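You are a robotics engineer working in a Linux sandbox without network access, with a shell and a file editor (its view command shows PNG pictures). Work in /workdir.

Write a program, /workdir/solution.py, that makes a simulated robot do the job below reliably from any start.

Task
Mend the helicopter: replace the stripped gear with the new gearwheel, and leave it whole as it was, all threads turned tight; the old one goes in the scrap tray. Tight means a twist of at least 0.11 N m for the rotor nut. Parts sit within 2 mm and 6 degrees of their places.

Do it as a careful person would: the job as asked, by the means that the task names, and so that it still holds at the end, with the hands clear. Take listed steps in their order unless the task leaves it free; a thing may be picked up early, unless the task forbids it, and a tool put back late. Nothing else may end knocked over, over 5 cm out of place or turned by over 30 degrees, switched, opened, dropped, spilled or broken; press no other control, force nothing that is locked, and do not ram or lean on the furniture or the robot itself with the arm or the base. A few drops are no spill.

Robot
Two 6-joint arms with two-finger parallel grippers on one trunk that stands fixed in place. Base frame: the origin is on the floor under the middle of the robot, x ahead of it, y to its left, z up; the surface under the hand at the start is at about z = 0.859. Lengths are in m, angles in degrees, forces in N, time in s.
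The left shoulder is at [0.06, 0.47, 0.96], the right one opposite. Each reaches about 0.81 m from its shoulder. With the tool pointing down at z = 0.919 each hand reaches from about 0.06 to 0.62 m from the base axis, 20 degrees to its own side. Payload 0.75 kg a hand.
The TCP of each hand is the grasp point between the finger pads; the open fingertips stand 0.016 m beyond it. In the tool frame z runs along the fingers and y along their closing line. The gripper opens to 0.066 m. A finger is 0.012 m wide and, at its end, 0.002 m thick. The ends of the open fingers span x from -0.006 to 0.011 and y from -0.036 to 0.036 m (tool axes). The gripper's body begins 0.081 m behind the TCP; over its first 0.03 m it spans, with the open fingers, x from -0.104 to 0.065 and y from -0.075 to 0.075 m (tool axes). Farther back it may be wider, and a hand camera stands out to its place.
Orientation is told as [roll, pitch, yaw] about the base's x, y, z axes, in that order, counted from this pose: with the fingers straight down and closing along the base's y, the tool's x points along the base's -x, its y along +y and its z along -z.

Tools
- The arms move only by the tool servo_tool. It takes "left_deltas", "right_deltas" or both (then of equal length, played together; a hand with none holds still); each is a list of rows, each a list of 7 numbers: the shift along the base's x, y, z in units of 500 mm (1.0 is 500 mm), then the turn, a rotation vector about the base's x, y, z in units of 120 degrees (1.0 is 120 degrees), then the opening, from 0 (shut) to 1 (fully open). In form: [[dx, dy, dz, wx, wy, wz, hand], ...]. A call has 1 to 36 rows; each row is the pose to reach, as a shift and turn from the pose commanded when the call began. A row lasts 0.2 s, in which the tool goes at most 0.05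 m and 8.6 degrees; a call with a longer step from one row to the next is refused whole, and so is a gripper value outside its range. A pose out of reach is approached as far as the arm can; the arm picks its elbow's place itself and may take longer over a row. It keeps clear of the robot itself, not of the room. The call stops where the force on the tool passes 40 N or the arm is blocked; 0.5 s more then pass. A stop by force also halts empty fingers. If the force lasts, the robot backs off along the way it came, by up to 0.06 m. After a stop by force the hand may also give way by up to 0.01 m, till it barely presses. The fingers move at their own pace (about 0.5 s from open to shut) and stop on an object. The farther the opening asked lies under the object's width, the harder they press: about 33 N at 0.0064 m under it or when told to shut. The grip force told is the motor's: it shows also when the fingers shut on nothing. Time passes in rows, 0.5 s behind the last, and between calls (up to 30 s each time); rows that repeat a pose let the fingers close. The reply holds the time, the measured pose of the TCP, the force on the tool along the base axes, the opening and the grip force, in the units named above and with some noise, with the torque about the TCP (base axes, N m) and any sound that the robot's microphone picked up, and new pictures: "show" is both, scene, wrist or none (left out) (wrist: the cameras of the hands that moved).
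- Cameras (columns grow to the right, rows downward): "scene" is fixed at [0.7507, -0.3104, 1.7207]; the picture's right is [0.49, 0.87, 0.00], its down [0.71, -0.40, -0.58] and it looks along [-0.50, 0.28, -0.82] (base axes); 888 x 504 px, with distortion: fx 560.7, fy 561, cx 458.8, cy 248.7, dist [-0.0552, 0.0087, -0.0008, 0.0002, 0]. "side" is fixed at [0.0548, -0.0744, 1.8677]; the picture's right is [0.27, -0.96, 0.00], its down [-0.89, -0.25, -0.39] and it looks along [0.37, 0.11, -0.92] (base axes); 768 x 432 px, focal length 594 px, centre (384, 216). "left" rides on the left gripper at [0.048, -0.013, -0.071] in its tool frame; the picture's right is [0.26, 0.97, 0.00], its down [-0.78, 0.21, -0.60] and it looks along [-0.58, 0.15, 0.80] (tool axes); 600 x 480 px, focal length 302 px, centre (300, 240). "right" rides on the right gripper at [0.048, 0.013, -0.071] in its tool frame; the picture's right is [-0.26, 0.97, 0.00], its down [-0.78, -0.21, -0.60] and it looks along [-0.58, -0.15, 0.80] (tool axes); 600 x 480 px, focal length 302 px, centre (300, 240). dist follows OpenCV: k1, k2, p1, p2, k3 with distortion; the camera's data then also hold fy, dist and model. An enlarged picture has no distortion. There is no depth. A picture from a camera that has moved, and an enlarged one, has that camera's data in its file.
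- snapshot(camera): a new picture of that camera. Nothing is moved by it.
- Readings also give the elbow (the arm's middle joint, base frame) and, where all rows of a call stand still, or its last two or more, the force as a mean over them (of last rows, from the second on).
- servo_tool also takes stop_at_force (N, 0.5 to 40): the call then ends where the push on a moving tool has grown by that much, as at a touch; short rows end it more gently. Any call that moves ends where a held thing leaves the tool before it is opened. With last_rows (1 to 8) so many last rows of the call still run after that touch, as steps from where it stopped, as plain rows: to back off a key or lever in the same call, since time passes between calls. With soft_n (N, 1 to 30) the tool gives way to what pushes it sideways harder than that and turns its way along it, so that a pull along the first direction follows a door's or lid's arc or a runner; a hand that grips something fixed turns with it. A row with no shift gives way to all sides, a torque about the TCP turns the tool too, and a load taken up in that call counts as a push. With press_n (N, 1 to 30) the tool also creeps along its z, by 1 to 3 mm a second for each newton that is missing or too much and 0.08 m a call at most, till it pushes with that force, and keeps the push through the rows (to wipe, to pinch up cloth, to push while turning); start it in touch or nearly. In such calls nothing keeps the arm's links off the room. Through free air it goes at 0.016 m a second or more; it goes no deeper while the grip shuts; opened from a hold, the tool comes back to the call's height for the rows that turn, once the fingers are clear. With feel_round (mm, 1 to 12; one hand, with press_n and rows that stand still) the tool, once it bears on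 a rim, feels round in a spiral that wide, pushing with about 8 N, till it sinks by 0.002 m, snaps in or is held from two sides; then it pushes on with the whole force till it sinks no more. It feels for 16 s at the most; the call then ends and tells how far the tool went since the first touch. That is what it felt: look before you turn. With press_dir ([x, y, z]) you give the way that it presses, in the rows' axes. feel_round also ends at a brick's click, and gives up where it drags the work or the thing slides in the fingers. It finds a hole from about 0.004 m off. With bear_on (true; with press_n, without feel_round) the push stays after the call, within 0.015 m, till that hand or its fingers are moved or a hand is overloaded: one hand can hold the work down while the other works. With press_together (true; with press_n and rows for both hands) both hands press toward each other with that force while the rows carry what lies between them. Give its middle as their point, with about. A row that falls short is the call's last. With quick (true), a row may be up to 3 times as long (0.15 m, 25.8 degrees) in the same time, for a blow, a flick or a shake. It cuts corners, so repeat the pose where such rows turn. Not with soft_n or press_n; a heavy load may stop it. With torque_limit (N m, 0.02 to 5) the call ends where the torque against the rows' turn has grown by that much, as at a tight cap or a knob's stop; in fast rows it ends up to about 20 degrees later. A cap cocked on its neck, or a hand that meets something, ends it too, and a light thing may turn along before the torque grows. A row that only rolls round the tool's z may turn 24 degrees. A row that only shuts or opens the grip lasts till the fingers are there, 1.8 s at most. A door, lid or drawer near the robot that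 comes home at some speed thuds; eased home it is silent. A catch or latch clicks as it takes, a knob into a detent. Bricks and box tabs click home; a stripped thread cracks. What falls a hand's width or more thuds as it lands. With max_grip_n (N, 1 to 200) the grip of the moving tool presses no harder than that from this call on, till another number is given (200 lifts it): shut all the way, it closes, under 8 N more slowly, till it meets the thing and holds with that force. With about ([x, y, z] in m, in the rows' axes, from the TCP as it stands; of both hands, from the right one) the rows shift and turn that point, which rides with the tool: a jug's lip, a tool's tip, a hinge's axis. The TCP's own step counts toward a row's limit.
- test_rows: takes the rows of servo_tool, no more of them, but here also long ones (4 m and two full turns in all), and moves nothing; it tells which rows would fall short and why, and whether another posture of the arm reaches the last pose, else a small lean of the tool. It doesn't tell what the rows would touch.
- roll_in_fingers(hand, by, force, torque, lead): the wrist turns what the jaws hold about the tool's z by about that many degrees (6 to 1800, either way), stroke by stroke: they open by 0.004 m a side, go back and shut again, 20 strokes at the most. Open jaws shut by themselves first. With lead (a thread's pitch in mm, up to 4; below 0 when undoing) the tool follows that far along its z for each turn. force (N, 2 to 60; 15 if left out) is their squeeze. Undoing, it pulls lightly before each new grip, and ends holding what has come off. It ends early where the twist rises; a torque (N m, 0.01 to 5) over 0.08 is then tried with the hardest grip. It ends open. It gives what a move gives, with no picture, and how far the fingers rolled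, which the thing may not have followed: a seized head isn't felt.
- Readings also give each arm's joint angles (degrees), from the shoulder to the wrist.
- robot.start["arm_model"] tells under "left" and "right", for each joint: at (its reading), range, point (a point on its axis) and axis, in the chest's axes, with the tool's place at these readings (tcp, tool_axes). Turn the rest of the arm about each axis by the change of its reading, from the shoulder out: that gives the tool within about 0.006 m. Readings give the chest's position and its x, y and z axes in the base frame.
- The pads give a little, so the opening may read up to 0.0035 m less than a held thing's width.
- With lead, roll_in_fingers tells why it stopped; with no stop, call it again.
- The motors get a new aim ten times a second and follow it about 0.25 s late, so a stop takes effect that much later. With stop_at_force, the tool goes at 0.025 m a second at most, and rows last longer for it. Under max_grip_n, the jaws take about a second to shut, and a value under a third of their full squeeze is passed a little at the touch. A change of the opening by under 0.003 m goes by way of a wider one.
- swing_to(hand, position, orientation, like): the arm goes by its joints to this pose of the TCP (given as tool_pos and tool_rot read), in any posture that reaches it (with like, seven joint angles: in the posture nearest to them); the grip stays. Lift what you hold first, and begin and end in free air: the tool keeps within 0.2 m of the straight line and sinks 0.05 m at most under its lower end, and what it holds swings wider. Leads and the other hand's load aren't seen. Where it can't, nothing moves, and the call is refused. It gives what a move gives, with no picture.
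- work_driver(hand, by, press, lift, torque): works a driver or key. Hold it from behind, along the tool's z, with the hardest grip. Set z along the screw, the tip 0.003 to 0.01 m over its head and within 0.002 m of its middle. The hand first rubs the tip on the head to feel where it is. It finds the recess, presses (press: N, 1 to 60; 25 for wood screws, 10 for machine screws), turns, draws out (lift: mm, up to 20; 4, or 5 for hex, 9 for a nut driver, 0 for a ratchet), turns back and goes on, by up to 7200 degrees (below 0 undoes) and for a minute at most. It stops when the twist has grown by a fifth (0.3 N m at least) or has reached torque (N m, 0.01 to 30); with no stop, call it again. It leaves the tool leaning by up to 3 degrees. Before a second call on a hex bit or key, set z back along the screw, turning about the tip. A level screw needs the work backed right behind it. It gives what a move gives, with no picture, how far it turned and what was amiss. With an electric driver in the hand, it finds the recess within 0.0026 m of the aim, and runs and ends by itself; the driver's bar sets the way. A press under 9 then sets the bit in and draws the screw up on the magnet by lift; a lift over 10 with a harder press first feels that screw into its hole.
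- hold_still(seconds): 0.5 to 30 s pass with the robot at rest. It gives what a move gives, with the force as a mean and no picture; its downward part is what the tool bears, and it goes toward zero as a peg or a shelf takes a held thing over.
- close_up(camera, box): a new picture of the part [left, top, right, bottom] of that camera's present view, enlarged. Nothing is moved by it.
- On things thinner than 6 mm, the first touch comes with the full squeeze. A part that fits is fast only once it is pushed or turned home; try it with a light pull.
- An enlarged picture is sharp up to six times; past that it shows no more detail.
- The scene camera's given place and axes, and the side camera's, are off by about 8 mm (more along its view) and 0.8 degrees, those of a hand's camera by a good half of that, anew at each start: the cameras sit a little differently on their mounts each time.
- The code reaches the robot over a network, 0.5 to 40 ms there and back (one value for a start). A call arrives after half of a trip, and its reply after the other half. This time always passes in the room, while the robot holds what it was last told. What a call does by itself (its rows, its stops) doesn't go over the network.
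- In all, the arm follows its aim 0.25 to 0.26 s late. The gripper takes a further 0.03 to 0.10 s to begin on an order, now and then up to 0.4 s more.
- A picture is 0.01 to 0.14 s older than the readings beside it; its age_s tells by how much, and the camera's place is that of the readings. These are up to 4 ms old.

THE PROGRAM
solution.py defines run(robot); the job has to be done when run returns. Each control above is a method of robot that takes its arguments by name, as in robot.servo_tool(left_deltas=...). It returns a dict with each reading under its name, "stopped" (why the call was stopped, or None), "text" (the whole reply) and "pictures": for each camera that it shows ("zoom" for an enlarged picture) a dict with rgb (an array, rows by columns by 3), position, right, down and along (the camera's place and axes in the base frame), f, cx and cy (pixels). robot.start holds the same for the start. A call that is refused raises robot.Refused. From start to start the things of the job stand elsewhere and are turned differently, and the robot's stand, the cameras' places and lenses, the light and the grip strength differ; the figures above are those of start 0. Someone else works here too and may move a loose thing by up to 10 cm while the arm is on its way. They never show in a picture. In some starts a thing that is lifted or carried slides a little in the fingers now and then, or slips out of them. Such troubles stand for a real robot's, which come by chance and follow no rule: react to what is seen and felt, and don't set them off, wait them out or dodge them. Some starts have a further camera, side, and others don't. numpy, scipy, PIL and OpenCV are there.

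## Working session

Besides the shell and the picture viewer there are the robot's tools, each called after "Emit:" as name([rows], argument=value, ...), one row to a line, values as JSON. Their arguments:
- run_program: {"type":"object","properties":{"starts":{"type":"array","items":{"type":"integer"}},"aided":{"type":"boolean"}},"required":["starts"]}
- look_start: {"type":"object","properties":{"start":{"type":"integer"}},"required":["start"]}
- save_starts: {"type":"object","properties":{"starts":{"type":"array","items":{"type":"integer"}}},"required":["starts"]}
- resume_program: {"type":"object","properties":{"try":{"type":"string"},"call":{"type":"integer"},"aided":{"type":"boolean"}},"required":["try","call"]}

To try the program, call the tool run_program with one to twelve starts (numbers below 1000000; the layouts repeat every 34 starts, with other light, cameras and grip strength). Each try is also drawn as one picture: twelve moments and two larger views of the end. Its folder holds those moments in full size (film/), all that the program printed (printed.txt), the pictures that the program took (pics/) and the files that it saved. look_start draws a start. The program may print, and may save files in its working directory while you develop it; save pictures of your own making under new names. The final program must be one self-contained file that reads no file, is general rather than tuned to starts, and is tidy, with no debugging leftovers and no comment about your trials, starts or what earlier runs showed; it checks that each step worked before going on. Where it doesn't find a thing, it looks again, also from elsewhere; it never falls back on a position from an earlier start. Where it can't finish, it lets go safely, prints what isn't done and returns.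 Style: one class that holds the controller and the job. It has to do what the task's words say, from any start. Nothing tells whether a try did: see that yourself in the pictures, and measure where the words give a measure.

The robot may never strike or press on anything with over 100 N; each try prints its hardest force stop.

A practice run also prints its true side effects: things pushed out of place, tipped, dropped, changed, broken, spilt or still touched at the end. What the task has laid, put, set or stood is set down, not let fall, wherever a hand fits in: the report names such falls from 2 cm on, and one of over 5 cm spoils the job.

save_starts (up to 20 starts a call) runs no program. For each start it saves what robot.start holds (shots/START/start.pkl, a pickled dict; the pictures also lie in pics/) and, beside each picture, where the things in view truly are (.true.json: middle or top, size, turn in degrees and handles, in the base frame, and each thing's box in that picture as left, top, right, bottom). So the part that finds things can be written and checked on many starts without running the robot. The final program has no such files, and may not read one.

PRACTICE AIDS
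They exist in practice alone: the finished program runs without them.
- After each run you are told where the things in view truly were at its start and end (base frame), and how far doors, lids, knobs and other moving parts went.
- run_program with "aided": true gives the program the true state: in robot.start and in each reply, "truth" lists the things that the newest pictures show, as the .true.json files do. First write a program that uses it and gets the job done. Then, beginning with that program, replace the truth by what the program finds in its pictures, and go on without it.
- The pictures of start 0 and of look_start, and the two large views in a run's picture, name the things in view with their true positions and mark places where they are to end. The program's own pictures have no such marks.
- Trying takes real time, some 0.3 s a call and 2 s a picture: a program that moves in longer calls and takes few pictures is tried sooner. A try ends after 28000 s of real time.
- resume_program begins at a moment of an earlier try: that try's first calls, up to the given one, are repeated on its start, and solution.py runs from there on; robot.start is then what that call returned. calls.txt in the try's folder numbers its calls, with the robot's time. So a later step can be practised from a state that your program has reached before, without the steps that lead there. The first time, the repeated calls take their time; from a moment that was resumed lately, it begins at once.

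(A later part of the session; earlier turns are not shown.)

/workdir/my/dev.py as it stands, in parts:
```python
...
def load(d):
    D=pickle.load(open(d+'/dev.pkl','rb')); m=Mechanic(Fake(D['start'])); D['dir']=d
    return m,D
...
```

```bash
cd /workdir && cat src/e_class.py
```

```text
# ---------------------------------------------------------------- controller and job

SIDES = ("left", "right")


class Mechanic:
    """Keeps one estimate of arms, cameras and things, moves by it, and does the repair."""

    def __init__(self, robot):
        self.robot = robot
        self.random = np.random.default_rng(0)
        self.arms = {side: make_arm(robot.start, side) for side in SIDES}
        self.nodes = {}
        self.doubt = np.zeros((0, 0))
        self.take_readings(robot.start)
        for side, arm in self.arms.items():
            self.place(f"{side} arm", None, None, np.radians([1.0, 0.6, 0.6, 2.5, 2.5, 2.5]))
            self.place(side, f"{side} arm", np.eye(4), spread(0.3, 0.12))
            mount = inv(forward(arm, arm.joints)[0]) @ camera_pose(robot.start["pictures"][side])
            self.place(f"{side} camera", side, mount, spread(4, 0.5))
        self.refresh_hands()

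    # ------------------------------------------------------------ the estimate

    def place(self, name, parent, pose, sigma):
        """Put a thing at a pose in its parent's frame, forgetting what was known of it."""
        if name in self.nodes:
            slot = self.nodes[name].slot
        else:
            slot = slice(len(self.doubt), len(self.doubt) + 6)
            self.doubt = np.pad(self.doubt, (0, 6))
        self.nodes[name] = SimpleNamespace(parent=parent, pose=pose, slot=slot)
        self.doubt[slot, :] = self.doubt[:, slot] = 0
        self.loosen(name, sigma)

    def loosen(self, name, sigma):
        slot = self.nodes[name].slot
        self.doubt[slot, slot] += np.diag(sigma ** 2)

    def hand_over(self, name, parent, sigma):
        pose = self.pose(name) if parent is None else inv(self.pose(parent)) @ self.pose(name)
        self.place(name, parent, pose, sigma)

    def chain(self, name):
        """A thing's pose in the base frame, and the twist that each unknown gives it."""
        if name is None:
            return np.eye(4), np.zeros((6, len(self.doubt)))
        node = self.nodes[name]
        pose, slopes = self.chain(node.parent)
        if node.pose is None:
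            arm = self.arms[name.split()[0]]
            pose, slopes[:, node.slot] = forward(arm, arm.joints + arm.offset)
        else:
            pose = pose @ node.pose
            slopes[:, node.slot] = adjoint(pose)
        return pose, slopes

    def pose(self, name):
        return self.chain(name)[0]

    def correct(self, step):
        for name, node in self.nodes.items():
            if node.pose is None:
                self.arms[name.split()[0]].offset += step[node.slot]
            else:
                node.pose = node.pose @ twist(step[node.slot])

    def remember(self):
        return ({name: SimpleNamespace(**vars(node)) for name, node in self.nodes.items()},
                [arm.offset.copy() for arm in self.arms.values()], self.doubt.copy())

    def recall(self, memory):
        nodes, offsets, doubt = memory
        self.nodes = {name: SimpleNamespace(**vars(node)) for name, node in nodes.items()}
        self.doubt = doubt.copy()
        for arm, offset in zip(self.arms.values(), offsets):
            arm.offset = offset.copy()

    # ------------------------------------------------------------ seeing

    def photograph(self, camera):
        reply = self.robot.snapshot(camera=camera)
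        return make_view(reply["pictures"][camera], f"{camera} camera")

    def enlarge(self, view, point, times):
        half = view.size / times / 2
        middle = np.clip(project(view, carry(inv(self.pose(view.camera)), point)), half, view.size - half)
        corners = np.r_[middle - half, middle + half].tolist()
        reply = self.robot.close_up(camera=view.camera.split()[0], box=corners)
        return make_view(reply["pictures"]["zoom"], view.camera)

    def edges_in_sight(self, view, name, alone=False):
        """Where the edges of a thing should show, and how they move with the unknowns."""
        shape, (pose, slopes) = SHAPES[name], self.chain(name)
        camera, camera_slopes = self.chain(view.camera)
        eye, to_camera = camera[:3, 3], inv(camera)
        local = outline(shape, carry(inv(pose), eye))
        points = carry(pose, local)
        seen = carry(to_camera, points)
        pixels = project(view, seen)
        along = project(view, carry(to_camera @ pose, local + 0.1 * shape.along)) - pixels
        good = (seen[:, 2] > 10) & (norm(along, axis=1) * seen[:, 2] / view.f > 0.03)
        if not alone:
            good &= (pixels > 3).all(1) & (pixels < view.size - 4).all(1)
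        for other in [name] if alone else [n for n in self.nodes if n in SHAPES]:
            into = inv(self.pose(other))
            skin = -1.0 if "finger" in other and other != name else 0.35
            good[good] = ~hidden(SHAPES[other], carry(into, points[good]), carry(into, eye), skin)
        points, seen, normals = points[good], seen[good], unit(along[good])[:, ::-1] * [-1, 1]
        pull = np.c_[normals, -(normals * seen[:, :2]).sum(1) / seen[:, 2]] * (view.f / seen[:, 2:])
        pull = pull @ camera[:3, :3].T
        return SimpleNamespace(local=local[good], pixels=pixels[good], normals=normals,
                               slopes=np.c_[pull, np.cross(points, pull)] @ (slopes - camera_slopes))

    def fit(self, views, names, widths=(4, 2.5, 1.5, 1.0), head_start=None):
        """Refine the estimate so that the things' edges fall on edges in the views."""
        total = np.zeros(len(self.doubt)) if head_start is None else head_start.copy()
        self.correct(total)
        identity, firmness = np.eye(len(total)), np.zeros_like(self.doubt)
        for width in widths:
            found = [(view, self.edges_in_sight(view, name)) for view in views for name in names]
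            found = [(e.slopes, *steps_along(view, e.pixels, e.normals, int(3 * width + 2)))
                     for view, e in found if len(e.pixels)]
            if not found:
                return
            slopes, offsets, weights = (np.vstack(column) for column in zip(*found))
            sigma = np.clip(1.5 * np.sqrt((slopes @ self.doubt * slopes).sum(1)), 1.0, width)
            step = np.zeros_like(total)
            for _ in range(4):
                left = offsets - (slopes @ step)[:, None]
                share = weights * np.exp(-0.5 * (left / sigma[:, None]) ** 2)
                mass = share.sum(1)
                miss = (share * left).sum(1) / (mass + 1e-9) + slopes @ (step + total)
                trust = mass / (mass + 0.15) / (1.8 * sigma) ** 2
                firmness = slopes.T @ (slopes * trust[:, None])
                step = solve(identity + self.doubt @ firmness, self.doubt @ (slopes.T @ (trust * miss))) - total
            self.correct(step)
            total += step
        self.doubt = solve(identity + self.doubt @ firmness, self.doubt)
        self.doubt = (self.doubt + self.doubt.T) / 2

    def match(self, view, names):
        """How well the things' edges show where they are believed to be, and how many were tried."""
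        if not hasattr(view, "sharp"):
            view.sharp = edge_maps(view, 0)
        scores = []
        for name in names:
            edges = self.edges_in_sight(view, name)
            u, v = np.round(edges.pixels).astype(int).T
            scores += list(view.sharp[self.direction(edges.normals), v, u])
        return (float(np.mean(scores)) if scores else 0.0), len(scores)

    @staticmethod
    def direction(normals):
        return np.round(np.arctan2(normals[:, 1], normals[:, 0]) / (np.pi / 8)).astype(int) % 8

    def guesses(self, view, names, count=3):
        """Likely corrections of the estimate, found by trying many against the view's edges."""
        if not hasattr(view, "soft"):
            view.soft = edge_maps(view, 2)
        (pose, slopes), (camera, camera_slopes) = self.chain(names[0]), self.chain(view.camera)
        edges = [self.edges_in_sight(view, name, alone=len(names) == 1) for name in names]
        points = np.vstack([carry(inv(pose) @ self.pose(n), e.local) for n, e in zip(names, edges)])
        layers = self.direction(np.vstack([e.normals for e in edges]))
        some = self.random.permutation(len(points))[:160]
        points, layers = points[some].astype(np.float32), layers[some]
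        slopes = inv(adjoint(pose)) @ (slopes - camera_slopes)
        covariance = slopes @ self.doubt @ slopes.T + np.diag(spread(0.05, 0.02) ** 2)
        root, seen = np.linalg.cholesky(covariance), inv(camera) @ pose
        maps = np.pad(view.soft, ((0, 0), (1, 1), (1, 1)))

        def score(draws):
            steps = draws @ root.T
            axes = (seen[:3, :3] @ Rotation.from_rotvec(steps[:, 3:]).as_matrix()).astype(np.float32)
            spots = points @ axes.transpose(0, 2, 1) + carry(seen, steps[:, :3])[:, None].astype(np.float32)
            pixels = np.clip(project(view, spots) + 1.5, 0, view.size + 1).astype(np.int32)
            return maps[layers, pixels[..., 1], pixels[..., 0]].mean(1) - 0.002 * (draws ** 2).sum(1)

        draws = self.random.normal(size=(12000, 6)) * 1.3
        scores = np.concatenate([score(some) for some in np.split(draws, 6)])
        best = np.argsort(-scores)[:40]
        draws, scores = draws[best], scores[best]
        for stride in (0.4, 0.25, 0.15, 0.1, 0.06, 0.03):
            trials = draws[:, None] + stride * self.random.normal(size=(len(draws), 40, 6))
            trials[:, 0] = draws
            scores = score(trials.reshape(-1, 6)).reshape(len(draws), -1)
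            draws, scores = trials[np.arange(len(draws)), scores.argmax(1)], scores.max(1)
        chosen = []
        for step in draws[np.argsort(-scores)] @ root.T:
            pixels = project(view, carry(seen @ twist(step), points))
            if len(chosen) < count and all(np.median(norm(pixels - p, axis=1)) > 4 for _, p in chosen):
                chosen.append((step, pixels))
        return [self.doubt @ slopes.T @ solve(covariance, step) for step, _ in chosen]

    def lock(self, view, names):
        """Search widely for things that stand together, keep the best fit and rate it."""
        memory, results = self.remember(), []
        for guess in self.guesses(view, names):
            self.fit([view], names, head_start=guess)
            results.append((self.match(view, names)[0], self.remember()))
            self.recall(memory)
        score, memory = max(results, key=lambda result: result[0])
        self.recall(memory)
        return score

    def fingers(self, side):
        return [f"{side} finger 1", f"{side} finger -1"]

    def sight_fingers(self, side):
        """Find how the hand camera is mounted from the dark outline of the fingers."""
        view = self.photograph(side)
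        light = cv2.GaussianBlur(view.tones[..., 0], (0, 0), 1.5)
        camera = self.nodes[view.camera]
        points, normals = [], []
        for name in self.fingers(side):
            edges = self.edges_in_sight(view, name, alone=True)
            seen = inv(camera.pose) @ self.nodes[name].pose
            inside = project(view, carry(seen, [3, 6 * int(name.split()[-1]), -4]))
            outward = np.sign(((edges.pixels - inside) * edges.normals).sum(1))
            points.append(carry(seen, edges.local))
            normals.append(edges.normals * outward[:, None])
        grid = np.stack(np.meshgrid(*[np.arange(-12, 12.1)] * 3), -1).reshape(-1, 3)
        pixels, normals = project(view, np.vstack(points) - grid[:, None]), np.vstack(normals)
        contrast = sample(light, pixels + 4 * normals) - sample(light, pixels - 4 * normals)
        guess = np.zeros(len(self.doubt))
        guess[camera.slot][:3] = grid[np.clip(contrast, -0.6, 0.6).mean(1).argmax()]
        self.fit([view], self.fingers(side), head_start=guess)
        return self.match(view, self.fingers(side))[0]

    # ------------------------------------------------------------ moving

    def take_readings(self, reply):
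        self.reply = reply
        for side, arm in self.arms.items():
            axes = Rotation.from_euler("xyz", reply[f"{side}_tool_rot"], degrees=True).as_matrix()
            pose = frame(np.array(reply[f"{side}_tool_pos"]) * 1e3, axes @ DOWN)
            arm.joints = backward(arm, pose, np.radians(reply[f"{side}_joint angles"])[JOINTS])
            arm.width = reply[f"{side}_width"] * 1e3

    def refresh_hands(self):
        for side, arm in self.arms.items():
            self.place(side, f"{side} arm", np.eye(4), spread(0.3, 0.12))
            for s in (1, -1):
                self.place(f"{side} finger {s}", side, frame((0, s * arm.width / 2, 0)), spread((0, 0.3, 0), 0))

    def command(self, tool, **arguments):
        self.take_readings(getattr(self.robot, tool)(**arguments))
        self.refresh_hands()
        return self.reply

    def play(self, side, aims, degrees_a_row=8, **options):
        """Send the arm through commanded poses; returns why it stopped early, if it did."""
        arm, limit = self.arms[side], np.array([45.0, np.radians(degrees_a_row)])
        rows, last = [], arm.aim
        for aim in aims:
            step = gap(aim, last)
            count = int(np.ceil(max(1, *(norm(step.reshape(2, 3), axis=1) / limit))))
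            rows += [moved(last, step * (k + 1) / count) for k in range(count)]
            last = aim
        while rows:
            deltas = []
            while rows and len(deltas) < 36:
                delta = gap(rows[0], arm.aim) / np.repeat([500, np.radians(120)], 3)
                if norm(delta.reshape(2, 3), axis=1).max() > 0.95:
                    break
                deltas.append([*delta.tolist(), arm.opening])
                last = rows.pop(0)
            reply = self.command("servo_tool", **{f"{side}_deltas": deltas}, **options)
            arm.aim = last
            if reply["stopped"]:
                self.lose_aim(side)
                return reply["stopped"]
        return None

    def lose_aim(self, side):
        """After a move that the robot led itself, reckon the commanded pose from the readings."""
        arm = self.arms[side]
        arm.way[:] = 0
        arm.aim = forward(arm, arm.joints - arm.sag)[0]

    def posture(self, side, pose):
        """Joint readings that put the tool at a pose, or None where it is out of reach."""
        arm = self.arms[side]
        seed = arm.joints + arm.offset
        now = forward(arm, seed)[0]
        for share in (0.25, 0.5, 0.75, 1.0):
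            seed = backward(arm, moved(now, gap(pose, now) * share), seed)
        inside = (seed > arm.limits[:, 0] + 0.08).all() and (seed < arm.limits[:, 1] - 0.08).all()
        return seed - arm.offset if inside and norm(gap(pose, forward(arm, seed)[0])[:3]) < 0.5 else None

    def glide(self, side, goal, pace=25.0, free=True, **options):
        """Move the tool straight to a pose, at pace mm a row, leading each joint by its friction."""
        arm = self.arms[side]
        joints = arm.joints + arm.offset
        start = forward(arm, joints)[0]
        step = gap(goal, start)
        count = int(np.ceil(max(1, norm(step[:3]) / pace, norm(step[3:]) * 200 / pace)))
        aims = []
        for k in range(count):
            ahead = backward(arm, moved(start, step * (k + 1) / count), joints)
            moving = np.abs(ahead - joints) > np.radians(0.06) / count
            arm.way = np.where(moving, np.sign(ahead - joints), arm.way)
            joints = ahead
            aims.append(forward(arm, joints - arm.offset - arm.sag + FRICTION * arm.way)[0])
        stopped = self.play(side, aims, **options)
        if free and not stopped:
            arm.sag += 0.5 * (arm.joints + arm.offset - joints)
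        return stopped

    def swing(self, side, goal):
        arm = self.arms[side]
        joints = self.posture(side, goal)
        aim = forward(arm, joints - arm.sag)[0]
        angles = Rotation.from_matrix(aim[:3, :3] @ DOWN).as_euler("xyz", degrees=True)
        self.command("swing_to", hand=side, position=(aim[:3, 3] / 1e3).tolist(), orientation=angles.tolist(),
                     like=np.degrees(np.insert(joints, 2, 0)).tolist())
        arm.aim = aim

    def roll(self, side, degrees, pace=20.0, **options):
        """Turn the wrist alone, counterclockwise as seen from above."""
        arm = self.arms[side]
        count = int(np.ceil(abs(degrees) / pace))
        aims = [arm.aim @ upright(degrees=-degrees * (k + 1) / count) for k in range(count)]
        arm.way[5] = np.sign(degrees * forward(arm, arm.joints)[1][5, 5])
        return self.play(side, aims, degrees_a_row=23, **options)

    def bear(self, side, newtons):
        """Lean down on what the hand holds or touches; with 0, neither push nor pull."""
        arm = self.arms[side]
        pose, screws = forward(arm, arm.joints + arm.offset)
        levers = -(adjoint(frame(-pose[:3, 3])) @ screws)[2] / 1e3
        arm.way = np.where(np.abs(levers) > 0.08, np.sign(levers * newtons), 0)
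        lead = FRICTION * arm.way + newtons * levers / STIFFNESS
        step = gap(forward(arm, arm.joints - arm.sag + lead)[0], arm.aim)
        self.play(side, [moved(arm.aim, step * share) for share in (0.4, 0.7, 1.0)])

    def set_jaws(self, side, width, **options):
        arm = self.arms[side]
        arm.opening = float(np.clip(width / 66, 0, 1))
        self.play(side, [arm.aim] * 4, **options)

    def settle(self, side, goal, within=1.0, level=1.8, tries=5):
        """Bring the fingertips to rest at the goal, coming slowly from above."""
        for _ in range(tries):
            tips = carry(self.pose(side), FINGERTIP)
            miss = carry(goal, FINGERTIP) - tips
            if norm(miss[:2]) < within and abs(miss[2]) < level:
                return True
            if abs(miss[2]) < level:
                self.glide(side, raised(goal, -miss[2]), pace=0.5)
                continue
            if miss[2] > -4:
                self.glide(side, raised(goal, 6), pace=4)
            self.glide(side, goal, pace=1.0)
        return False
```

```bash
cd /workdir && cat my/dev.py solution.py my/build.sh
```

```text
import sys,pickle,os,traceback
sys.path.insert(0,'/workdir/my')
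import core
from core import *
np.set_printoptions(precision=2,suppress=True,linewidth=200)
def draw(m,view,names=None,k=1):
    img=cv2.resize(view.rgb,None,fx=k,fy=k,interpolation=cv2.INTER_CUBIC) if k!=1 else view.rgb.copy()
    cols=[(0,255,0),(255,0,255),(0,255,255),(255,255,0)]
    for j,n in enumerate(names or [n for n in m.nodes if n in SHAPES]):
        for p in (m.edges_in_sight(view,n).pixels+.5)*k-.5:
            cv2.circle(img,tuple(int(x) for x in np.round(p*16)),13,cols[j%4],-1,cv2.LINE_AA,4)
    return img
class Spy:
    def __init__(s,robot): s.r=robot; s.start=robot.start; s.Refused=robot.Refused; s.log=[]; s.n=0; s.truth={t['name']:t for t in robot.start.get('truth',[])}
    def __getattr__(s,name):
        def f(**k):
            r=getattr(s.r,name)(**k); s.n+=1
            for t in r.get('truth') or []:
                if 'centre' in t: s.truth[t['name']]=t
            s.log.append((s.n,name,k,{a:b for a,b in r.items() if a!='pictures'})); s.last=r
            return r
        return f
class Dev(Mechanic):
    def __init__(s,robot):
        s.shots=[]; s.tag=''; s.out=open('trace.txt','w')
        super().__init__(Spy(robot))
    def say(s,*a,loud=False):
        print(s.robot.n,*a,file=s.out,flush=True)
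        if loud: print(s.robot.n,*a)
    def photograph(s,camera):
        v=super().photograph(camera); s.note(v,s.robot.last['pictures'][camera]); return v
    def enlarge(s,view,point,times):
        v=super().enlarge(view,point,times); s.note(v,s.robot.last['pictures']['zoom']); return v
    def note(s,v,pic):
        v.shot=dict(n=s.robot.n,tag=s.tag,camera=v.camera,pic={k:x for k,x in pic.items() if k!='rgb'},before=s.state(),truth=s.robot.last.get('truth'),file=f'shot{len(s.shots):03d}.png')
        cv2.imwrite(v.shot['file'],pic['rgb'][...,::-1]); s.shots.append(v.shot); s.lastview=v
    def state(s):
        return (s.remember(),{k:(a.joints.copy(),a.width) for k,a in s.arms.items()})
    def fit(s,views,*a,**k):
        super().fit(views,*a,**k)
        for v in views:
            if hasattr(v,'shot'): v.shot['after']=s.state()
    def lock(s,view,*a,**k):
        r=super().lock(view,*a,**k)
        if hasattr(view,'shot'): view.shot['after']=s.state()
        return r
    def status(s,tag,side='left',loud=True):
        r=s.reply; T=s.pose(side); H=s.pose('helicopter') if 'helicopter' in s.nodes else np.eye(4)
        s.say(tag,'tip',carry(inv(H)@T,FINGERTIP),'yaw %.1f tilt %.1f'%(heading(T),180-tilt(T)),'F',r[side+'_wrist_force'],'Tz',r[side+'_wrist_torque'][2],'w %.1f'%s.arms[side].width,'g',r[side+'_grip_force'],r['stopped'] or '',loud=loud)
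    def checkpoint(s,**extra):
        s.say('checkpoint',loud=True)
        pickle.dump(({k:v for k,v in s.__dict__.items() if k not in('robot','out','shots','lastview')},s.robot.start,extra),open(f'ckpt{s.robot.n}.pkl','wb'))
    def save(s):
        pickle.dump(dict(shots=s.shots,log=s.robot.log,start=s.robot.start),open('dev.pkl','wb'))
def main(robot,job,cls=Dev,resume=None):
    if resume:
        d,start,extra=pickle.load(open('/workdir/runs/%s/ckpt%d.pkl'%resume,'rb'))
        m=cls.__new__(cls); m.__dict__.update(d); m.robot=Spy(robot); m.robot.start=start; m.robot.n=resume[1]; m.shots=[]; m.out=open('trace.txt','w')
    else: m=cls(robot)
    try: job(m)
    except Exception: traceback.print_exc(file=sys.stdout)
    m.save()
class Fake:
    Refused=Exception
    def __init__(s,start): s.start=start
def load(d):
    D=pickle.load(open(d+'/dev.pkl','rb')); m=Mechanic(Fake(D['start'])); D['dir']=d
    return m,D
def restore(m,D,i,when='after'):
    sh=D['shots'][i]; mem,arms=sh.get(when,sh['before']); m.recall(mem)
    for k,(q,w) in arms.items(): m.arms[k].joints=q; m.arms[k].width=w
    return make_view(dict(sh['pic'],rgb=np.ascontiguousarray(cv2.imread(D['dir']+'/'+sh['file'])[...,::-1])),sh['camera'])
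if __name__=='__main__':
    from pm import montage
    m,D=load(sys.argv[1]); N=len(D['shots']); idx=list(eval(sys.argv[3])) if len(sys.argv)>3 else range(N); ims=[]
    idx=[i for i in idx if i<N]
    for i in idx:
        v=restore(m,D,i); ims.append(v.rgb if len(sys.argv)>4 and sys.argv[4]=='raw' else draw(m,v))
    montage(ims,int(sys.argv[2]),out='/workdir/my/m.png',labels=[f"{i%N} c{D['shots'][i]['n']} {D['shots'][i]['tag']}" for i in idx]); print(N)
import sys; sys.path.insert(0,'/workdir/my')
from dev import *
L='left'
STACK=['rotor head','nut','swashplate','bridge','old gear','helicopter']
NAMES={'nut':'rotor nut','rotor head':'rotor head','swashplate':'swashplate','bridge':'bearing bridge','old gear':'stripped gear','new gear':'gearwheel','helicopter':'model helicopter'}
def tr(m,*ns): m.say({n:(t['centre'],t['yaw'],t['tilt']) for n in ns for t in [m.robot.truth[NAMES[n]]]},loud=True)
def look(m,tag,zoom=None):
    m.tag=tag; v=m.photograph(L); vs=[v]
    if zoom: vs.append(m.enlarge(v,carry(m.pose(zoom[0]),zoom[1]),zoom[2]))
    m.fit(vs,[n for n in m.nodes if n in SHAPES and not n.startswith('right')])
def grip_pose(m,n,yaw,x=2):
    return m.pose(n)@pointing_down((0,0,PARTS[n].grip+16),yaw)@frame((-x,0,0))
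def job(m):
    m.set_jaws(L,36); m.roll(L,-270); look(m,'stroke'); m.settle(L,grip_pose(m,'nut',-150,0))
    m.set_jaws(L,0,max_grip_n=25); m.bear(L,5); m.roll(L,270); m.bear(L,0); m.checkpoint()
    carry_off(m,'nut',(-70,270,0),0)
    for n,yaw,spot,sy in [('rotor head',-90,(40,500,0),-90),('swashplate',-90,(20,230,0),0),('bridge',-90,(90,290,0),-90),('old gear',-90,(-95,-120,0),-90)]:
        H=m.pose('helicopter'); m.set_jaws(L,PARTS[n].across+16)
        G=grip_pose(m,n,yaw); top=raised(G,155-PARTS[n].seat-PARTS[n].grip)
        m.glide(L,top); m.loosen('helicopter',spread((1,1,0),(0,0,1))); look(m,'above '+n,(n,(0,0,5),2))
        G=grip_pose(m,n,yaw); m.glide(L,raised(G,14),pace=8); look(m,'near '+n)
        G=grip_pose(m,n,yaw); m.glide(L,G,pace=1.5); m.settle(L,G); m.status('at '+n)
        m.set_jaws(L,0,max_grip_n=25); m.status('shut'); look(m,'grip '+n)
        carry_off(m,n,spot,sy)
    m.checkpoint(); m.set_jaws(L,66)
    H=m.pose('helicopter')
    for yaw,lean,p in [(0,0,(0,0,185)),(-90,0,(0,0,185)),(90,0,(0,0,185)),(-150,0,(0,0,185)),(0,30,(-90,0,150)),(-45,30,(-70,70,160)),(-90,30,(0,120,150)),(30,25,(-80,-30,165))]:
        m.glide(L,H@pointing_down(p,yaw,lean)); look(m,'body',('helicopter',(0,0,70),2))
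    m.glide(L,H@pointing_down((0,100,185),0))
    t=m.robot.truth['gearwheel']; m.place('new gear',None,upright((t['centre'][0]*1e3-1.5,t['centre'][1]*1e3+5,868)),spread((3,3,.5),(.1,.1,.1)))
    for n in ['new gear','nut','swashplate','bridge','rotor head']:
        for yaw,lean,p in [(0,0,(0,0,70)),(-90,0,(0,0,60)),(60,0,(20,20,75))]:
            m.glide(L,frame(m.pose(n)[:3,3])@pointing_down(p,yaw,lean)); m.tag=n; v=m.photograph(L); m.lock(v,[n]); m.fit([v,m.enlarge(v,carry(m.pose(n),(0,0,8)),2.5)],[n])
def carry_off(m,n,spot,sy):
    H=m.pose('helicopter'); m.hand_over(n,L,spread(1,2))
    foot=m.pose(n)[2,3]-H[2,3]; T=m.pose(L)
    m.glide(L,raised(T,8),pace=2,free=False); m.status('lift8'); m.glide(L,raised(T,149-foot),pace=5,free=False); m.status('lifted '+n)
    m.loosen('helicopter',spread((1,1,0),(0,0,2))); look(m,'held '+n,(n,(0,0,5),2.5)); m.say(n,'in hand',m.nodes[n].pose[:3,3],180-tilt(m.nodes[n].pose),loud=True); tr(m,n,'helicopter')
    assert m.robot.truth['model helicopter']['centre'][2]<0.9395 and m.robot.truth[NAMES[n]]['centre'][2]>1.012
    hold=m.nodes[n].pose; P=H@upright(spot,heading(m.pose(n))+sy-heading(m.pose(L)))
    m.glide(L,raised(P,149)@inv(hold)); m.glide(L,raised(P,12)@inv(hold)); look(m,'low '+n)
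    hold=m.nodes[n].pose; m.glide(L,raised(P,-2)@inv(hold),pace=1.5,free=False); m.say('foot',m.pose(n)[2,3]-H[2,3],loud=True); m.bear(L,0)
    m.hand_over(n,None,spread((1,1,.5),(1,1,3))); m.set_jaws(L,PARTS[n].across+16)
    T=m.pose(L); m.glide(L,raised(T,35),pace=6); look(m,'put '+n); tr(m,n); m.glide(L,raised(T,140))
def run(robot): main(robot,job,resume=('012_start0',187))
cd /workdir/src && cat [a-z]_*.py > ../my/core.py
```

View /workdir/start0/pics/000_scene.png

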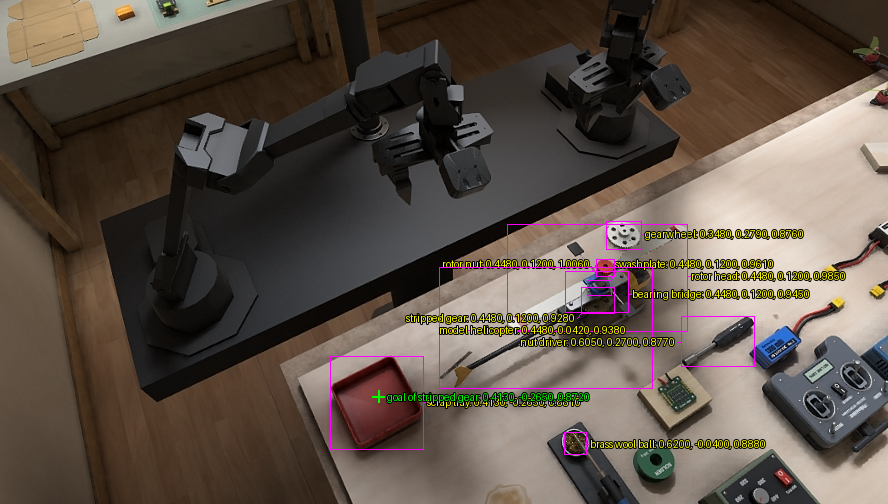

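```bash
cd /workdir && cat my/pm.py my/top.py; ls shots/0 shots/0/pics; cat shots/0/pics/000_scene.true.json | head -c 3500; python3 - <<'E'
import pickle
s=pickle.load(open('shots/0/start.pkl','rb'))
print(s.keys()); print({k:{a:(b if a!='rgb' else b.shape) for a,b in p.items()} for k,p in s['pictures'].items()})
print(s['arm_model']['left']['range'])
E
```

```text
import pickle,sys,cv2,numpy as np
def montage(ims,n,out='my/m.png',W=1900,labels=None):
    ims=[np.ascontiguousarray(i[...,::-1]) for i in ims]
    h=max(i.shape[0] for i in ims); w=max(i.shape[1] for i in ims)
    ims=[cv2.copyMakeBorder(i,0,h-i.shape[0],0,w-i.shape[1],cv2.BORDER_CONSTANT) for i in ims]
    s=min(1,W/(w*n))
    if s<1: ims=[cv2.resize(i,None,fx=s,fy=s,interpolation=cv2.INTER_AREA) for i in ims]
    if labels:
        for i,f in zip(ims,labels): cv2.putText(i,str(f),(5,15),0,0.5,(0,255,255),1)
    while len(ims)%n: ims.append(np.zeros_like(ims[0]))
    cv2.imwrite(out,np.vstack([np.hstack(ims[i:i+n]) for i in range(0,len(ims),n)]))
if __name__=='__main__':
    P=pickle.load(open(sys.argv[1]+'/pics.pkl','rb')); n=int(sys.argv[2]); idx=list(eval(sys.argv[3]))
    montage([P[i]['rgb'] for i in idx],n,labels=[f"{i%len(P)} {P[i]['tag']}" for i in idx],W=int(sys.argv[4]) if len(sys.argv)>4 else 1900)
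    print(len(P))
from dev import *
import json
from pm import montage
ims=[]
for i in map(int,sys.argv[1:]):
    s=pickle.load(open(f'shots/{i}/start.pkl','rb')); t={x['name']:x for x in json.load(open(f'shots/{i}/pics/000_scene.true.json'))['things']}
    c=np.array(t['rotor nut']['centre'])*1e3
    for cam in('scene','side'):
        p=s['pictures'][cam]; v=make_view(p,cam)
        X=np.stack(np.meshgrid(np.arange(300,-250,-1.5),np.arange(700,-500,-1.5),indexing='ij'),-1); X=np.dstack([X+c[:2],868+0*X[...,0]])
        im=sample(v.rgb,project(v,carry(inv(camera_pose(p)),X)),cv2.BORDER_CONSTANT)
        for k in range(-5,8): cv2.line(im,(int((700-100*k)/1.5),0),(int((700-100*k)/1.5),8 if k else 20),(0,255,0),1)
        for k in range(-2,4): cv2.line(im,(0,int((300-100*k)/1.5)),(8 if k else 20,int((300-100*k)/1.5)),(0,255,0),1)
        ims.append(im)
montage(ims,2)
shots/0:
pics
start.pkl

shots/0/pics:
000_left.json
000_left.png
000_left.true.json
000_right.json
000_right.png
000_right.true.json
000_scene.json
000_scene.png
000_scene.true.json
000_side.json
000_side.png
000_side.true.json
{"time_s": 0.0, "things": [{"name": "gearwheel", "centre": [0.348, 0.279, 0.876], "size": [0.064, 0.064, 0.017], "yaw": -93.0, "tilt": 0, "foot_top_z": [0.868, 0.885], "box": [606, 221, 641, 249]}, {"name": "bearing bridge", "centre": [0.448, 0.12, 0.945], "size": [0.12, 0.02, 0.014], "yaw": -90.0, "tilt": 0, "foot_top_z": [0.938, 0.952], "box": [565, 271, 628, 312]}, {"name": "swashplate", "centre": [0.448, 0.12, 0.961], "size": [0.034, 0.034, 0.018], "yaw": -90.0, "tilt": 0, "foot_top_z": [0.952, 0.97], "box": [587, 280, 611, 295]}, {"name": "rotor head", "centre": [0.448, 0.12, 0.985], "size": [0.352, 0.156, 0.03], "yaw": -90.0, "tilt": 0, "foot_top_z": [0.97, 1.0], "box": [507, 224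, 687, 331]}, {"name": "rotor nut", "centre": [0.448, 0.12, 1.006], "size": [0.026, 0.026, 0.013], "yaw": -90.0, "tilt": 0, "foot_top_z": [1.0, 1.013], "box": [596, 259, 614, 276]}, {"name": "stripped gear", "centre": [0.448, 0.12, 0.928], "size": [0.064, 0.064, 0.017], "yaw": -90.0, "tilt": 0, "foot_top_z": [0.92, 0.937], "box": [581, 287, 614, 313]}, {"name": "scrap tray", "top": [0.413, -0.265, 0.872], "size": [0.104, 0.104], "yaw": -90.0}, {"name": "model helicopter", "centre": [0.448, 0.042, 0.938], "size": [0.418, 0.085, 0.141], "yaw": -90.0, "tilt": 0, "foot_top_z": [0.868, 1.009], "box": [439, 267, 652, 388]}, {"name": "scrap tray", "centre": [0.413, -0.265, 0.881], "size": [0.11, 0.11, 0.026], "yaw": -90.0, "tilt": 0, "foot_top_z": [0.868, 0.894], "box": [330, 356, 423, 449]}, {"name": "nut driver", "centre": [0.605, 0.27, 0.877], "size": [0.021, 0.152, 0.018], "yaw": 180.0, "tilt": 0, "foot_top_z": [0.868, 0.886], "box": [681, 316, 754, 366]}, {"name": "brass wool ball", "centre": [0.62, -0.04, 0.888], "size": [0.033, 0.033, 0.021], "yaw": -90.0, "tilt": 0, "foot_top_z": [0.878, 0.899], "box": [564, 432, 586, 454]}]}dict_keys(['stopped', 'text', 'clock', 'left_tool_pos', 'left_tool_rot', 'left_wrist_force', 'left_wrist_torque', 'left_width', 'left_grip_force', 'left_joint angles', 'left_elbow', 'right_tool_pos', 'right_tool_rot', 'right_wrist_force', 'right_wrist_torque', 'right_width', 'right_grip_force', 'right_joint angles', 'right_elbow', 'chest position', 'chest axes', 'pictures', 'arm_model'])
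{'scene': {'position': array([ 0.7507, -0.3104,  1.7207]), 'right': array([0.49  , 0.8717, 0.    ]), 'down': array([ 0.7116, -0.3999, -0.5777]), 'along': array([-0.5036,  0.283 , -0.8163]), 'f': 560.7, 'cx': 458.8, 'cy': 248.7, 'fy': 561.0, 'dist': array([-0.0552,  0.0087, -0.0008,  0.0002,  0.    ]), 'model': 'radial', 'age_s': 0.123, 'rgb': (504, 888, 3)}, 'right': {'position': array([ 0.231 , -0.066 ,  1.2116]), 'right': array([ 0.253 ,  0.9673, -0.0201]), 'down': array([ 0.7828, -0.1924,  0.5917]), 'along': array([ 0.5685, -0.1654, -0.8059]), 'f': 301.7, 'cx': 300.0, 'cy': 240.0, 'age_s': 0.111, 'rgb': (480, 600, 3)}, 'left': {'position': array([0.2332, 0.2042, 1.2136]), 'right': array([-0.2496,  0.9682,  0.0155]), 'down': array([0.7844, 0.1927, 0.5896]), 'along': array([ 0.568 ,  0.1593, -0.8075]), 'f': 301.7, 'cx': 300.0, 'cy': 240.0, 'age_s': 0.136, 'rgb': (480, 600, 3)}, 'side': {'position': array([ 0.0548, -0.0744,  1.8677]), 'right': array([ 0.2727, -0.9621,  0.    ]), 'down': array([-0.8866, -0.2512, -0.3884]), 'along': array([ 0.3737,  0.1059, -0.9215]), 'f': 593.5, 'cx': 384.0, 'cy': 216.0, 'age_s': 0.11, 'rgb': (432, 768, 3)}}
[[-175.0, 175.0], [-104.0, 70.0], [0.0, 0.0], [2.0, 178.0], [-175.0, 175.0], [-105.0, 126.0], [-175.0, 175.0]]
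```

```bash
cd /workdir && ls runs/012_start0 | grep -v shot; cat runs/012_start0/solution.py 2>/dev/null; head -40 runs/012_start0/trace.txt; tail -30 runs/013_start0/printed.txt
```

```text
calls.txt
ckpt187.pkl
ckpt315.pkl
dev.pkl
film
film.png
pics
printed.txt
solution.py
trace.txt
import sys; sys.path.insert(0,'/workdir/my')
from dev import *
L='left'
STACK=['rotor head','nut','swashplate','bridge','old gear','helicopter']
NAMES={'nut':'rotor nut','rotor head':'rotor head','swashplate':'swashplate','bridge':'bearing bridge','old gear':'stripped gear','new gear':'gearwheel','helicopter':'model helicopter'}
def tr(m,*ns): m.say({n:(t['centre'],t['yaw'],t['tilt']) for n in ns for t in [m.robot.truth[NAMES[n]]]},loud=True)
def look(m,tag,zoom=None):
    m.tag=tag; v=m.photograph(L); vs=[v]
    if zoom: vs.append(m.enlarge(v,carry(m.pose(zoom[0]),zoom[1]),zoom[2]))
    m.fit(vs,[n for n in m.nodes if n in SHAPES and not n.startswith('right')])
def grip_pose(m,n,yaw,x=2):
    return m.pose(n)@pointing_down((0,0,PARTS[n].grip+16),yaw)@frame((-x,0,0))
def job(m):
    t=m.robot.truth['rotor nut']; c=np.array(t['centre'])*1e3
    m.place('helicopter',None,upright((c[0],c[1],868)),spread((10,10,2),(0.1,0.1,2)))
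    for n in STACK[:-1]: m.place(n,'helicopter',frame((0,0,PARTS[n].seat)),spread(0.2,0.2))
    H=m.pose('helicopter')
    m.swing(L,H@pointing_down((-60,60,225),0))
    m.sight_fingers(L); m.lock(m.lastview,STACK)
    for p,y in [((-20,40,195),-60),((-30,10,190),50),((0,0,185),0)]:
        m.glide(L,m.pose('helicopter')@pointing_down(p,y)); look(m,'cal')
    m.set_jaws(L,36)
    Y=-150
    G=grip_pose(m,'nut',Y,0); m.glide(L,raised(G,22),pace=15); look(m,'hover')
    G=grip_pose(m,'nut',Y,0); m.glide(L,G,pace=2); m.settle(L,G); m.status('down')
    for k in range(8):
        m.set_jaws(L,0,max_grip_n=25); m.bear(L,5); m.roll(L,270); m.bear(L,0)
        m.nodes['nut'].pose[2,3]=min(137.2,132+.75*(k+1))
        if k==7: break
        m.set_jaws(L,36); m.roll(L,-270)
        m.loosen('helicopter',spread((1,1,0),(0,0,2))); m.loosen('nut',spread((0,0,.3),0)); m.loosen('rotor head',spread(0,(0,0,3)))
        look(m,'stroke'); G=grip_pose(m,'nut',Y,0); ok=m.settle(L,G); m.status('regrip %s'%ok)
    m.checkpoint()
    carry_off(m,'nut',(-70,270,0),0)
    for n,yaw,spot,sy in [('rotor head',-90,(40,500,0),-90),('swashplate',-90,(20,230,0),0),('bridge',-90,(90,290,0),-90),('old gear',-90,(-95,-120,0),-90)]:
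        H=m.pose('helicopter'); m.set_jaws(L,PARTS[n].across+16)
        G=grip_pose(m,n,yaw); top=raised(G,155-PARTS[n].seat-PARTS[n].grip)
        m.glide(L,top); m.loosen('helicopter',spread((1,1,0),(0,0,1))); look(m,'above '+n,(n,(0,0,5),2))
        G=grip_pose(m,n,yaw); m.glide(L,raised(G,14),pace=8); look(m,'near '+n)
        G=grip_pose(m,n,yaw); m.glide(L,G,pace=1.5); m.settle(L,G); m.status('at '+n)
        m.set_jaws(L,0,max_grip_n=25); m.status('shut'); look(m,'grip '+n)
        carry_off(m,n,spot,sy)
    m.checkpoint(); m.set_jaws(L,66)
    H=m.pose('helicopter')
    for yaw,lean,p in [(0,0,(0,0,185)),(-90,0,(0,0,185)),(90,0,(0,0,185)),(-150,0,(0,0,185)),(0,30,(-90,0,150)),(-45,30,(-70,70,160)),(-90,30,(0,120,150)),(30,25,(-80,-30,165))]:
        m.glide(L,H@pointing_down(p,yaw,lean)); look(m,'body',('helicopter',(0,0,70),2))
    m.glide(L,H@pointing_down((0,100,185),0))
    t=m.robot.truth['gearwheel']; m.place('new gear',None,upright((t['centre'][0]*1e3-1.5,t['centre'][1]*1e3+5,868)),spread((3,3,.5),(.1,.1,.1)))
    for n in ['new gear','nut','swashplate','bridge','rotor head']:
        for yaw,lean,p in [(0,0,(0,0,70)),(-90,0,(0,0,60)),(60,0,(20,20,75))]:
            m.glide(L,frame(m.pose(n)[:3,3])@pointing_down(p,yaw,lean)); m.tag=n; v=m.photograph(L); m.lock(v,[n]); m.fit([v,m.enlarge(v,carry(m.pose(n),(0,0,8)),2.5)],[n])
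def carry_off(m,n,spot,sy):
    H=m.pose('helicopter'); m.hand_over(n,L,spread(1,2))
    foot=m.pose(n)[2,3]-H[2,3]; T=m.pose(L)
    m.glide(L,raised(T,8),pace=2,free=False); m.status('lift8'); m.glide(L,raised(T,149-foot),pace=5,free=False); m.status('lifted '+n)
    m.loosen('helicopter',spread((1,1,0),(0,0,2))); look(m,'held '+n,(n,(0,0,5),2.5)); m.say(n,'in hand',m.nodes[n].pose[:3,3],180-tilt(m.nodes[n].pose),loud=True); tr(m,n,'helicopter')
    hold=m.nodes[n].pose; P=H@upright(spot,heading(m.pose(n))+sy-heading(m.pose(L)))
    m.glide(L,raised(P,149)@inv(hold)); m.glide(L,raised(P,12)@inv(hold)); look(m,'low '+n)
    hold=m.nodes[n].pose; m.glide(L,raised(P,-2)@inv(hold),pace=1.5,free=False); m.say('foot',m.pose(n)[2,3]-H[2,3],loud=True); m.bear(L,0)
    m.hand_over(n,None,spread((1,1,.5),(1,1,3))); m.set_jaws(L,PARTS[n].across+16)
    T=m.pose(L); m.glide(L,raised(T,35),pace=6); look(m,'put '+n); tr(m,n); m.glide(L,raised(T,140))
def run(robot): main(robot,job)
25 down tip [  3.69   1.89 133.97] yaw -149.9 tilt 0.2 F [-9.8, 8.7, -4.4] Tz -0.08 w 36.2 g 0.0 
50 regrip False tip [  2.98   1.62 132.96] yaw -150.4 tilt 0.2 F [8.5, -7.3, 2.2] Tz 0.12 w 36.2 g 0.1 
75 regrip False tip [  3.27   1.18 137.52] yaw -150.6 tilt 0.1 F [10.5, -10.6, 4.2] Tz 0.09 w 36.3 g 0.0 
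96 regrip False tip [  3.72   1.13 136.81] yaw -149.4 tilt 0.3 F [-9.9, 8.0, -4.6] Tz -0.08 w 36.0 g 0.0 
117 regrip False tip [  3.14   5.18 135.91] yaw -150.3 tilt 0.5 F [7.9, -7.2, 1.6] Tz -0.07 w 36.4 g 0.1 
140 regrip False tip [  2.27   3.12 138.25] yaw -151.0 tilt 0.3 F [8.0, -6.9, 2.1] Tz -0.07 w 36.3 g 0.0 
161 regrip False tip [  2.75   2.09 138.23] yaw -150.6 tilt 0.3 F [11.1, -12.3, 3.4] Tz -0.1 w 36.0 g 0.0 
181 regrip True tip [  3.47   1.92 138.04] yaw -150.5 tilt 0.4 F [11.8, -10.5, 3.4] Tz -0.08 w 36.2 g 0.2 
187 checkpoint
188 lift8 tip [ -1.51  -1.17 141.47] yaw 119.4 tilt 1.1 F [-11.3, 10.7, -10.0] Tz 0.03 w 23.3 g 22.6 
189 lifted nut tip [ -0.44  -0.93 144.88] yaw 119.4 tilt 1.4 F [-11.6, 9.2, -10.7] Tz 0.03 w 23.3 g 22.5 
191 nut in hand [ 0.3   0.09 17.15] 3.915858663272786
191 {'nut': ([0.441, 0.125, 1.019], -83.0, 1), 'helicopter': ([0.443, 0.047, 0.946], -89.0, 1)}
196 foot 114.82519804637502
200 {'nut': ([0.39, 0.387, 1.015], 159.0, 2)}
211 at rotor head tip [  0.09   2.13 115.27] yaw -92.1 tilt 0.1 F [11.6, -11.8, 1.9] Tz 0.1 w 33.7 g 0.0 
212 shut tip [ -0.8    3.42 115.4 ] yaw -92.3 tilt 0.2 F [2.5, -2.9, -1.9] Tz 0.05 w 0.0 g 10.8 
214 lift8 tip [ -0.19   4.37 124.81] yaw -92.3 tilt 0.1 F [-9.8, 9.1, -3.7] Tz 0.13 w 0.0 g 10.9 
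215 lifted rotor head tip [ -0.84   4.87 163.6 ] yaw -92.2 tilt 0.1 F [-10.1, 9.5, -6.1] Tz -0.05 w 0.0 g 10.5 
217 rotor head in hand [-0.91 -0.24 27.41] 1.3278108792465844
217 {'rotor head': ([0.389, 0.387, 0.988], -176.0, 2), 'helicopter': ([0.31, 0.375, 0.944], -171.0, 2)}
222 foot -2.970287967989634
226 {'rotor head': ([0.389, 0.387, 0.988], -176.0, 2)}
248 at swashplate tip [ 0.1  -0.22 85.74] yaw -92.5 tilt 0.5 F [-0.1, 0.8, 1.3] Tz 0.07 w 50.1 g 0.0 
249 shut tip [-0.76 -0.73 85.56] yaw -92.6 tilt 0.4 F [-0.4, 1.2, 1.0] Tz 0.09 w 0.5 g 0.1 
251 lift8 tip [-1.31 -0.55 94.31] yaw -92.6 tilt 0.6 F [-0.4, 0.7, -4.6] Tz 0.03 w 0.5 g 0.1 
252 lifted swashplate tip [ -2.58   0.15 151.69] yaw -92.5 tilt 0.7 F [-10.0, 8.6, -5.4] Tz -0.05 w 0.5 g 0.0 
254 swashplate in hand [ 2.31  0.83 16.82] 2.529629526421928
254 {'swashplate': ([0.388, 0.387, 0.964], -175.0, 2), 'helicopter': ([0.31, 0.375, 0.944], -171.0, 2)}
258 foot 35.15918159238424
262 {'swashplate': ([0.388, 0.387, 0.964], -176.0, 2)}
274 at bridge tip [ 0.28  1.66 71.65] yaw -90.9 tilt 0.1 F [-5.0, 3.6, 0.2] Tz -0.07 w 36.2 g 0.0 
275 shut tip [ 1.13  2.94 71.78] yaw -90.6 tilt 0.3 F [-4.9, 4.7, -0.7] Tz -0.09 w 0.0 g 26.1 
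277 lift8 tip [ 1.14  3.59 80.22] yaw -90.6 tilt 0.4 F [4.2, -4.7, -1.1] Tz -0.04 w 0.0 g 25.8 
278 lifted bridge tip [  0.99   5.55 150.65] yaw -90.2 tilt 0.3 F [-11.0, 9.8, -5.4] Tz -0.09 w 0.0 g 26.1 
280 bridge in hand [ 0.9  -1.06 17.88] 0.2683631948152083
280 {'bridge': ([0.387, 0.387, 0.948], -171.0, 2), 'helicopter': ([0.31, 0.374, 0.944], -171.0, 2)}
284 foot 34.29654715370066
288 {'bridge': ([0.387, 0.386, 0.948], -171.0, 2)}
300 at old gear tip [-0.26  1.58 59.24] yaw -89.6 tilt 0.1 F [10.4, -8.7, -0.5] Tz -0.12 w 36.0 g 0.1 
227 lifted rotor head tip [ -0.19   2.08 161.92] yaw -90.5 tilt 0.5 F [-6.8, 5.5, -2.8] Tz 0.07 w 17.3 g 22.4 
229 rotor head in hand [ 2.67 -0.17 28.08] 0.3472507521909165
229 {'rotor head': ([0.441, 0.124, 1.032], -90.0, 0), 'helicopter': ([0.441, 0.047, 0.938], -90.0, 0)}
234 foot -1.6305622204422434
238 {'rotor head': ([0.482, 0.624, 0.883], -89.0, 0)}
248 at swashplate tip [ 0.72  1.87 88.2 ] yaw -89.9 tilt 0.1 F [7.8, -5.9, 0.1] Tz -0.05 w 50.4 g 0.0 
249 shut tip [-0.3   2.47 88.51] yaw -89.9 tilt 0.1 F [0.3, -0.4, 0.6] Tz -0.01 w 32.8 g 22.8 
251 lift8 tip [-0.22  2.57 95.03] yaw -89.9 tilt 0.2 F [-8.0, 7.8, -3.3] Tz 0.01 w 32.8 g 23.1 
252 lifted swashplate tip [ -0.85   2.79 153.65] yaw -89.9 tilt 0.2 F [-10.5, 9.1, -4.8] Tz 0.04 w 32.8 g 22.7 
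254 swashplate in hand [ 1.5   0.13 20.03] 0.4933717272095066
254 {'swashplate': ([0.44, 0.125, 1.026], -90.0, 0), 'helicopter': ([0.441, 0.047, 0.938], -90.0, 0)}
258 foot -1.0026398559141398
262 {'swashplate': ([0.461, 0.356, 0.877], 0.0, 0)}
270 at bridge tip [-0.05  1.59 70.57] yaw -90.3 tilt 0.2 F [7.4, -5.9, 1.1] Tz -0.1 w 36.1 g 0.0 
271 shut tip [-0.25  1.39 70.77] yaw -90.3 tilt 0.2 F [8.6, -5.7, -0.6] Tz -0.08 w 19.7 g 24.9 
273 lift8 tip [-1.33  1.22 76.94] yaw -90.7 tilt 0.5 F [-0.1, -0.2, -5.2] Tz 0.1 w 19.7 g 24.3 
274 lifted bridge tip [ -0.71   1.69 147.86] yaw -90.8 tilt 0.5 F [-10.5, 9.4, -4.7] Tz -0.05 w 19.7 g 24.1 
276 bridge in hand [ 1.27  0.17 17.08] 0.92465228742779
276 {'bridge': ([0.44, 0.124, 1.023], -91.0, 0), 'helicopter': ([0.438, 0.047, 0.938], -91.0, 0)}
280 foot -1.7323572739012434
284 {'bridge': ([0.532, 0.415, 0.875], -90.0, 0)}
292 at old gear tip [-0.69  1.41 59.66] yaw -91.0 tilt 0.1 F [2.8, -1.6, 5.1] Tz -0.08 w 35.8 g 0.0 
293 shut tip [-1.15  1.28 59.65] yaw -91.0 tilt 0.3 F [0.6, -0.1, 5.1] Tz 0.0 w 18.9 g 23.1 
295 lift8 tip [-1.07  2.06 68.7 ] yaw -91.0 tilt 0.4 F [0.2, 0.6, -3.6] Tz -0.09 w 18.9 g 23.2 
296 lifted old gear tip [ -1.54   3.01 156.85] yaw -90.9 tilt 0.3 F [-9.3, 9.0, -5.6] Tz -0.06 w 18.9 g 22.9 
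298 old gear in hand [ 1.74  1.29 25.34] 2.6861459221389623
298 {'old gear': ([0.438, 0.126, 1.025], -86.0, 0), 'helicopter': ([0.437, 0.047, 0.938], -91.0, 0)}
302 foot 0.2289149567120603
306 {'old gear': ([0.35, -0.002, 0.876], -86.0, 0)}
307 checkpoint
```

```bash
cd /workdir && python3 - <<'E'
import json,pickle,numpy as np
for i in range(34):
    t={x['name']:x for x in json.load(open(f'shots/{i}/pics/000_scene.true.json'))['things']}
    s=pickle.load(open(f'shots/{i}/start.pkl','rb'))
    c=np.array(t['rotor nut']['centre'])*1e3
    f=lambda n: (np.array(t[n]['centre'])*1e3-c)[:2].round().astype(int).tolist() if n in t else None
    print(i,c.round().astype(int),'gear',f('gearwheel'),t.get('gearwheel',{}).get('yaw'),'tray',f('scrap tray'),t.get('scrap tray',{}).get('yaw'),'drv',f('nut driver'),'yaws',t['model helicopter']['yaw'],t['rotor head']['yaw'],t['swashplate']['yaw'],'cam',s['pictures']['scene']['position'].round(2),int(s['pictures']['scene']['f']),s['pictures']['scene']['rgb'].shape[:2],'side' in s['pictures'])
E
```

```text
0 [ 448  120 1006] gear [-100, 159] -93.0 tray [-35, -385] -90.0 drv [157, 150] yaws -90.0 -90.0 -90.0 cam [ 0.75 -0.31  1.72] 560 (504, 888) True
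1 [ 398  120 1006] gear [52, 267] -20.0 tray [-35, -385] -90.0 drv [157, 150] yaws -90.0 -90.0 -90.0 cam [ 0.76 -0.41  1.79] 637 (504, 888) True
2 [ 398   70 1006] gear [-120, 168] 64.0 tray [-35, -385] -90.0 drv [157, 150] yaws -90.0 -90.0 -90.0 cam [0.62 0.61 1.48] 658 (504, 888) True
3 [ 448  120 1006] gear [-130, 116] 133.0 tray [-35, -385] -90.0 drv [157, 150] yaws -90.0 -90.0 -90.0 cam [0.69 0.43 1.67] 633 (504, 888) TrueTraceback (most recent call last):
  File "<stdin>", line 7, in <module>
  File "<stdin>", line 6, in <lambda>
KeyError: 'centre'
```

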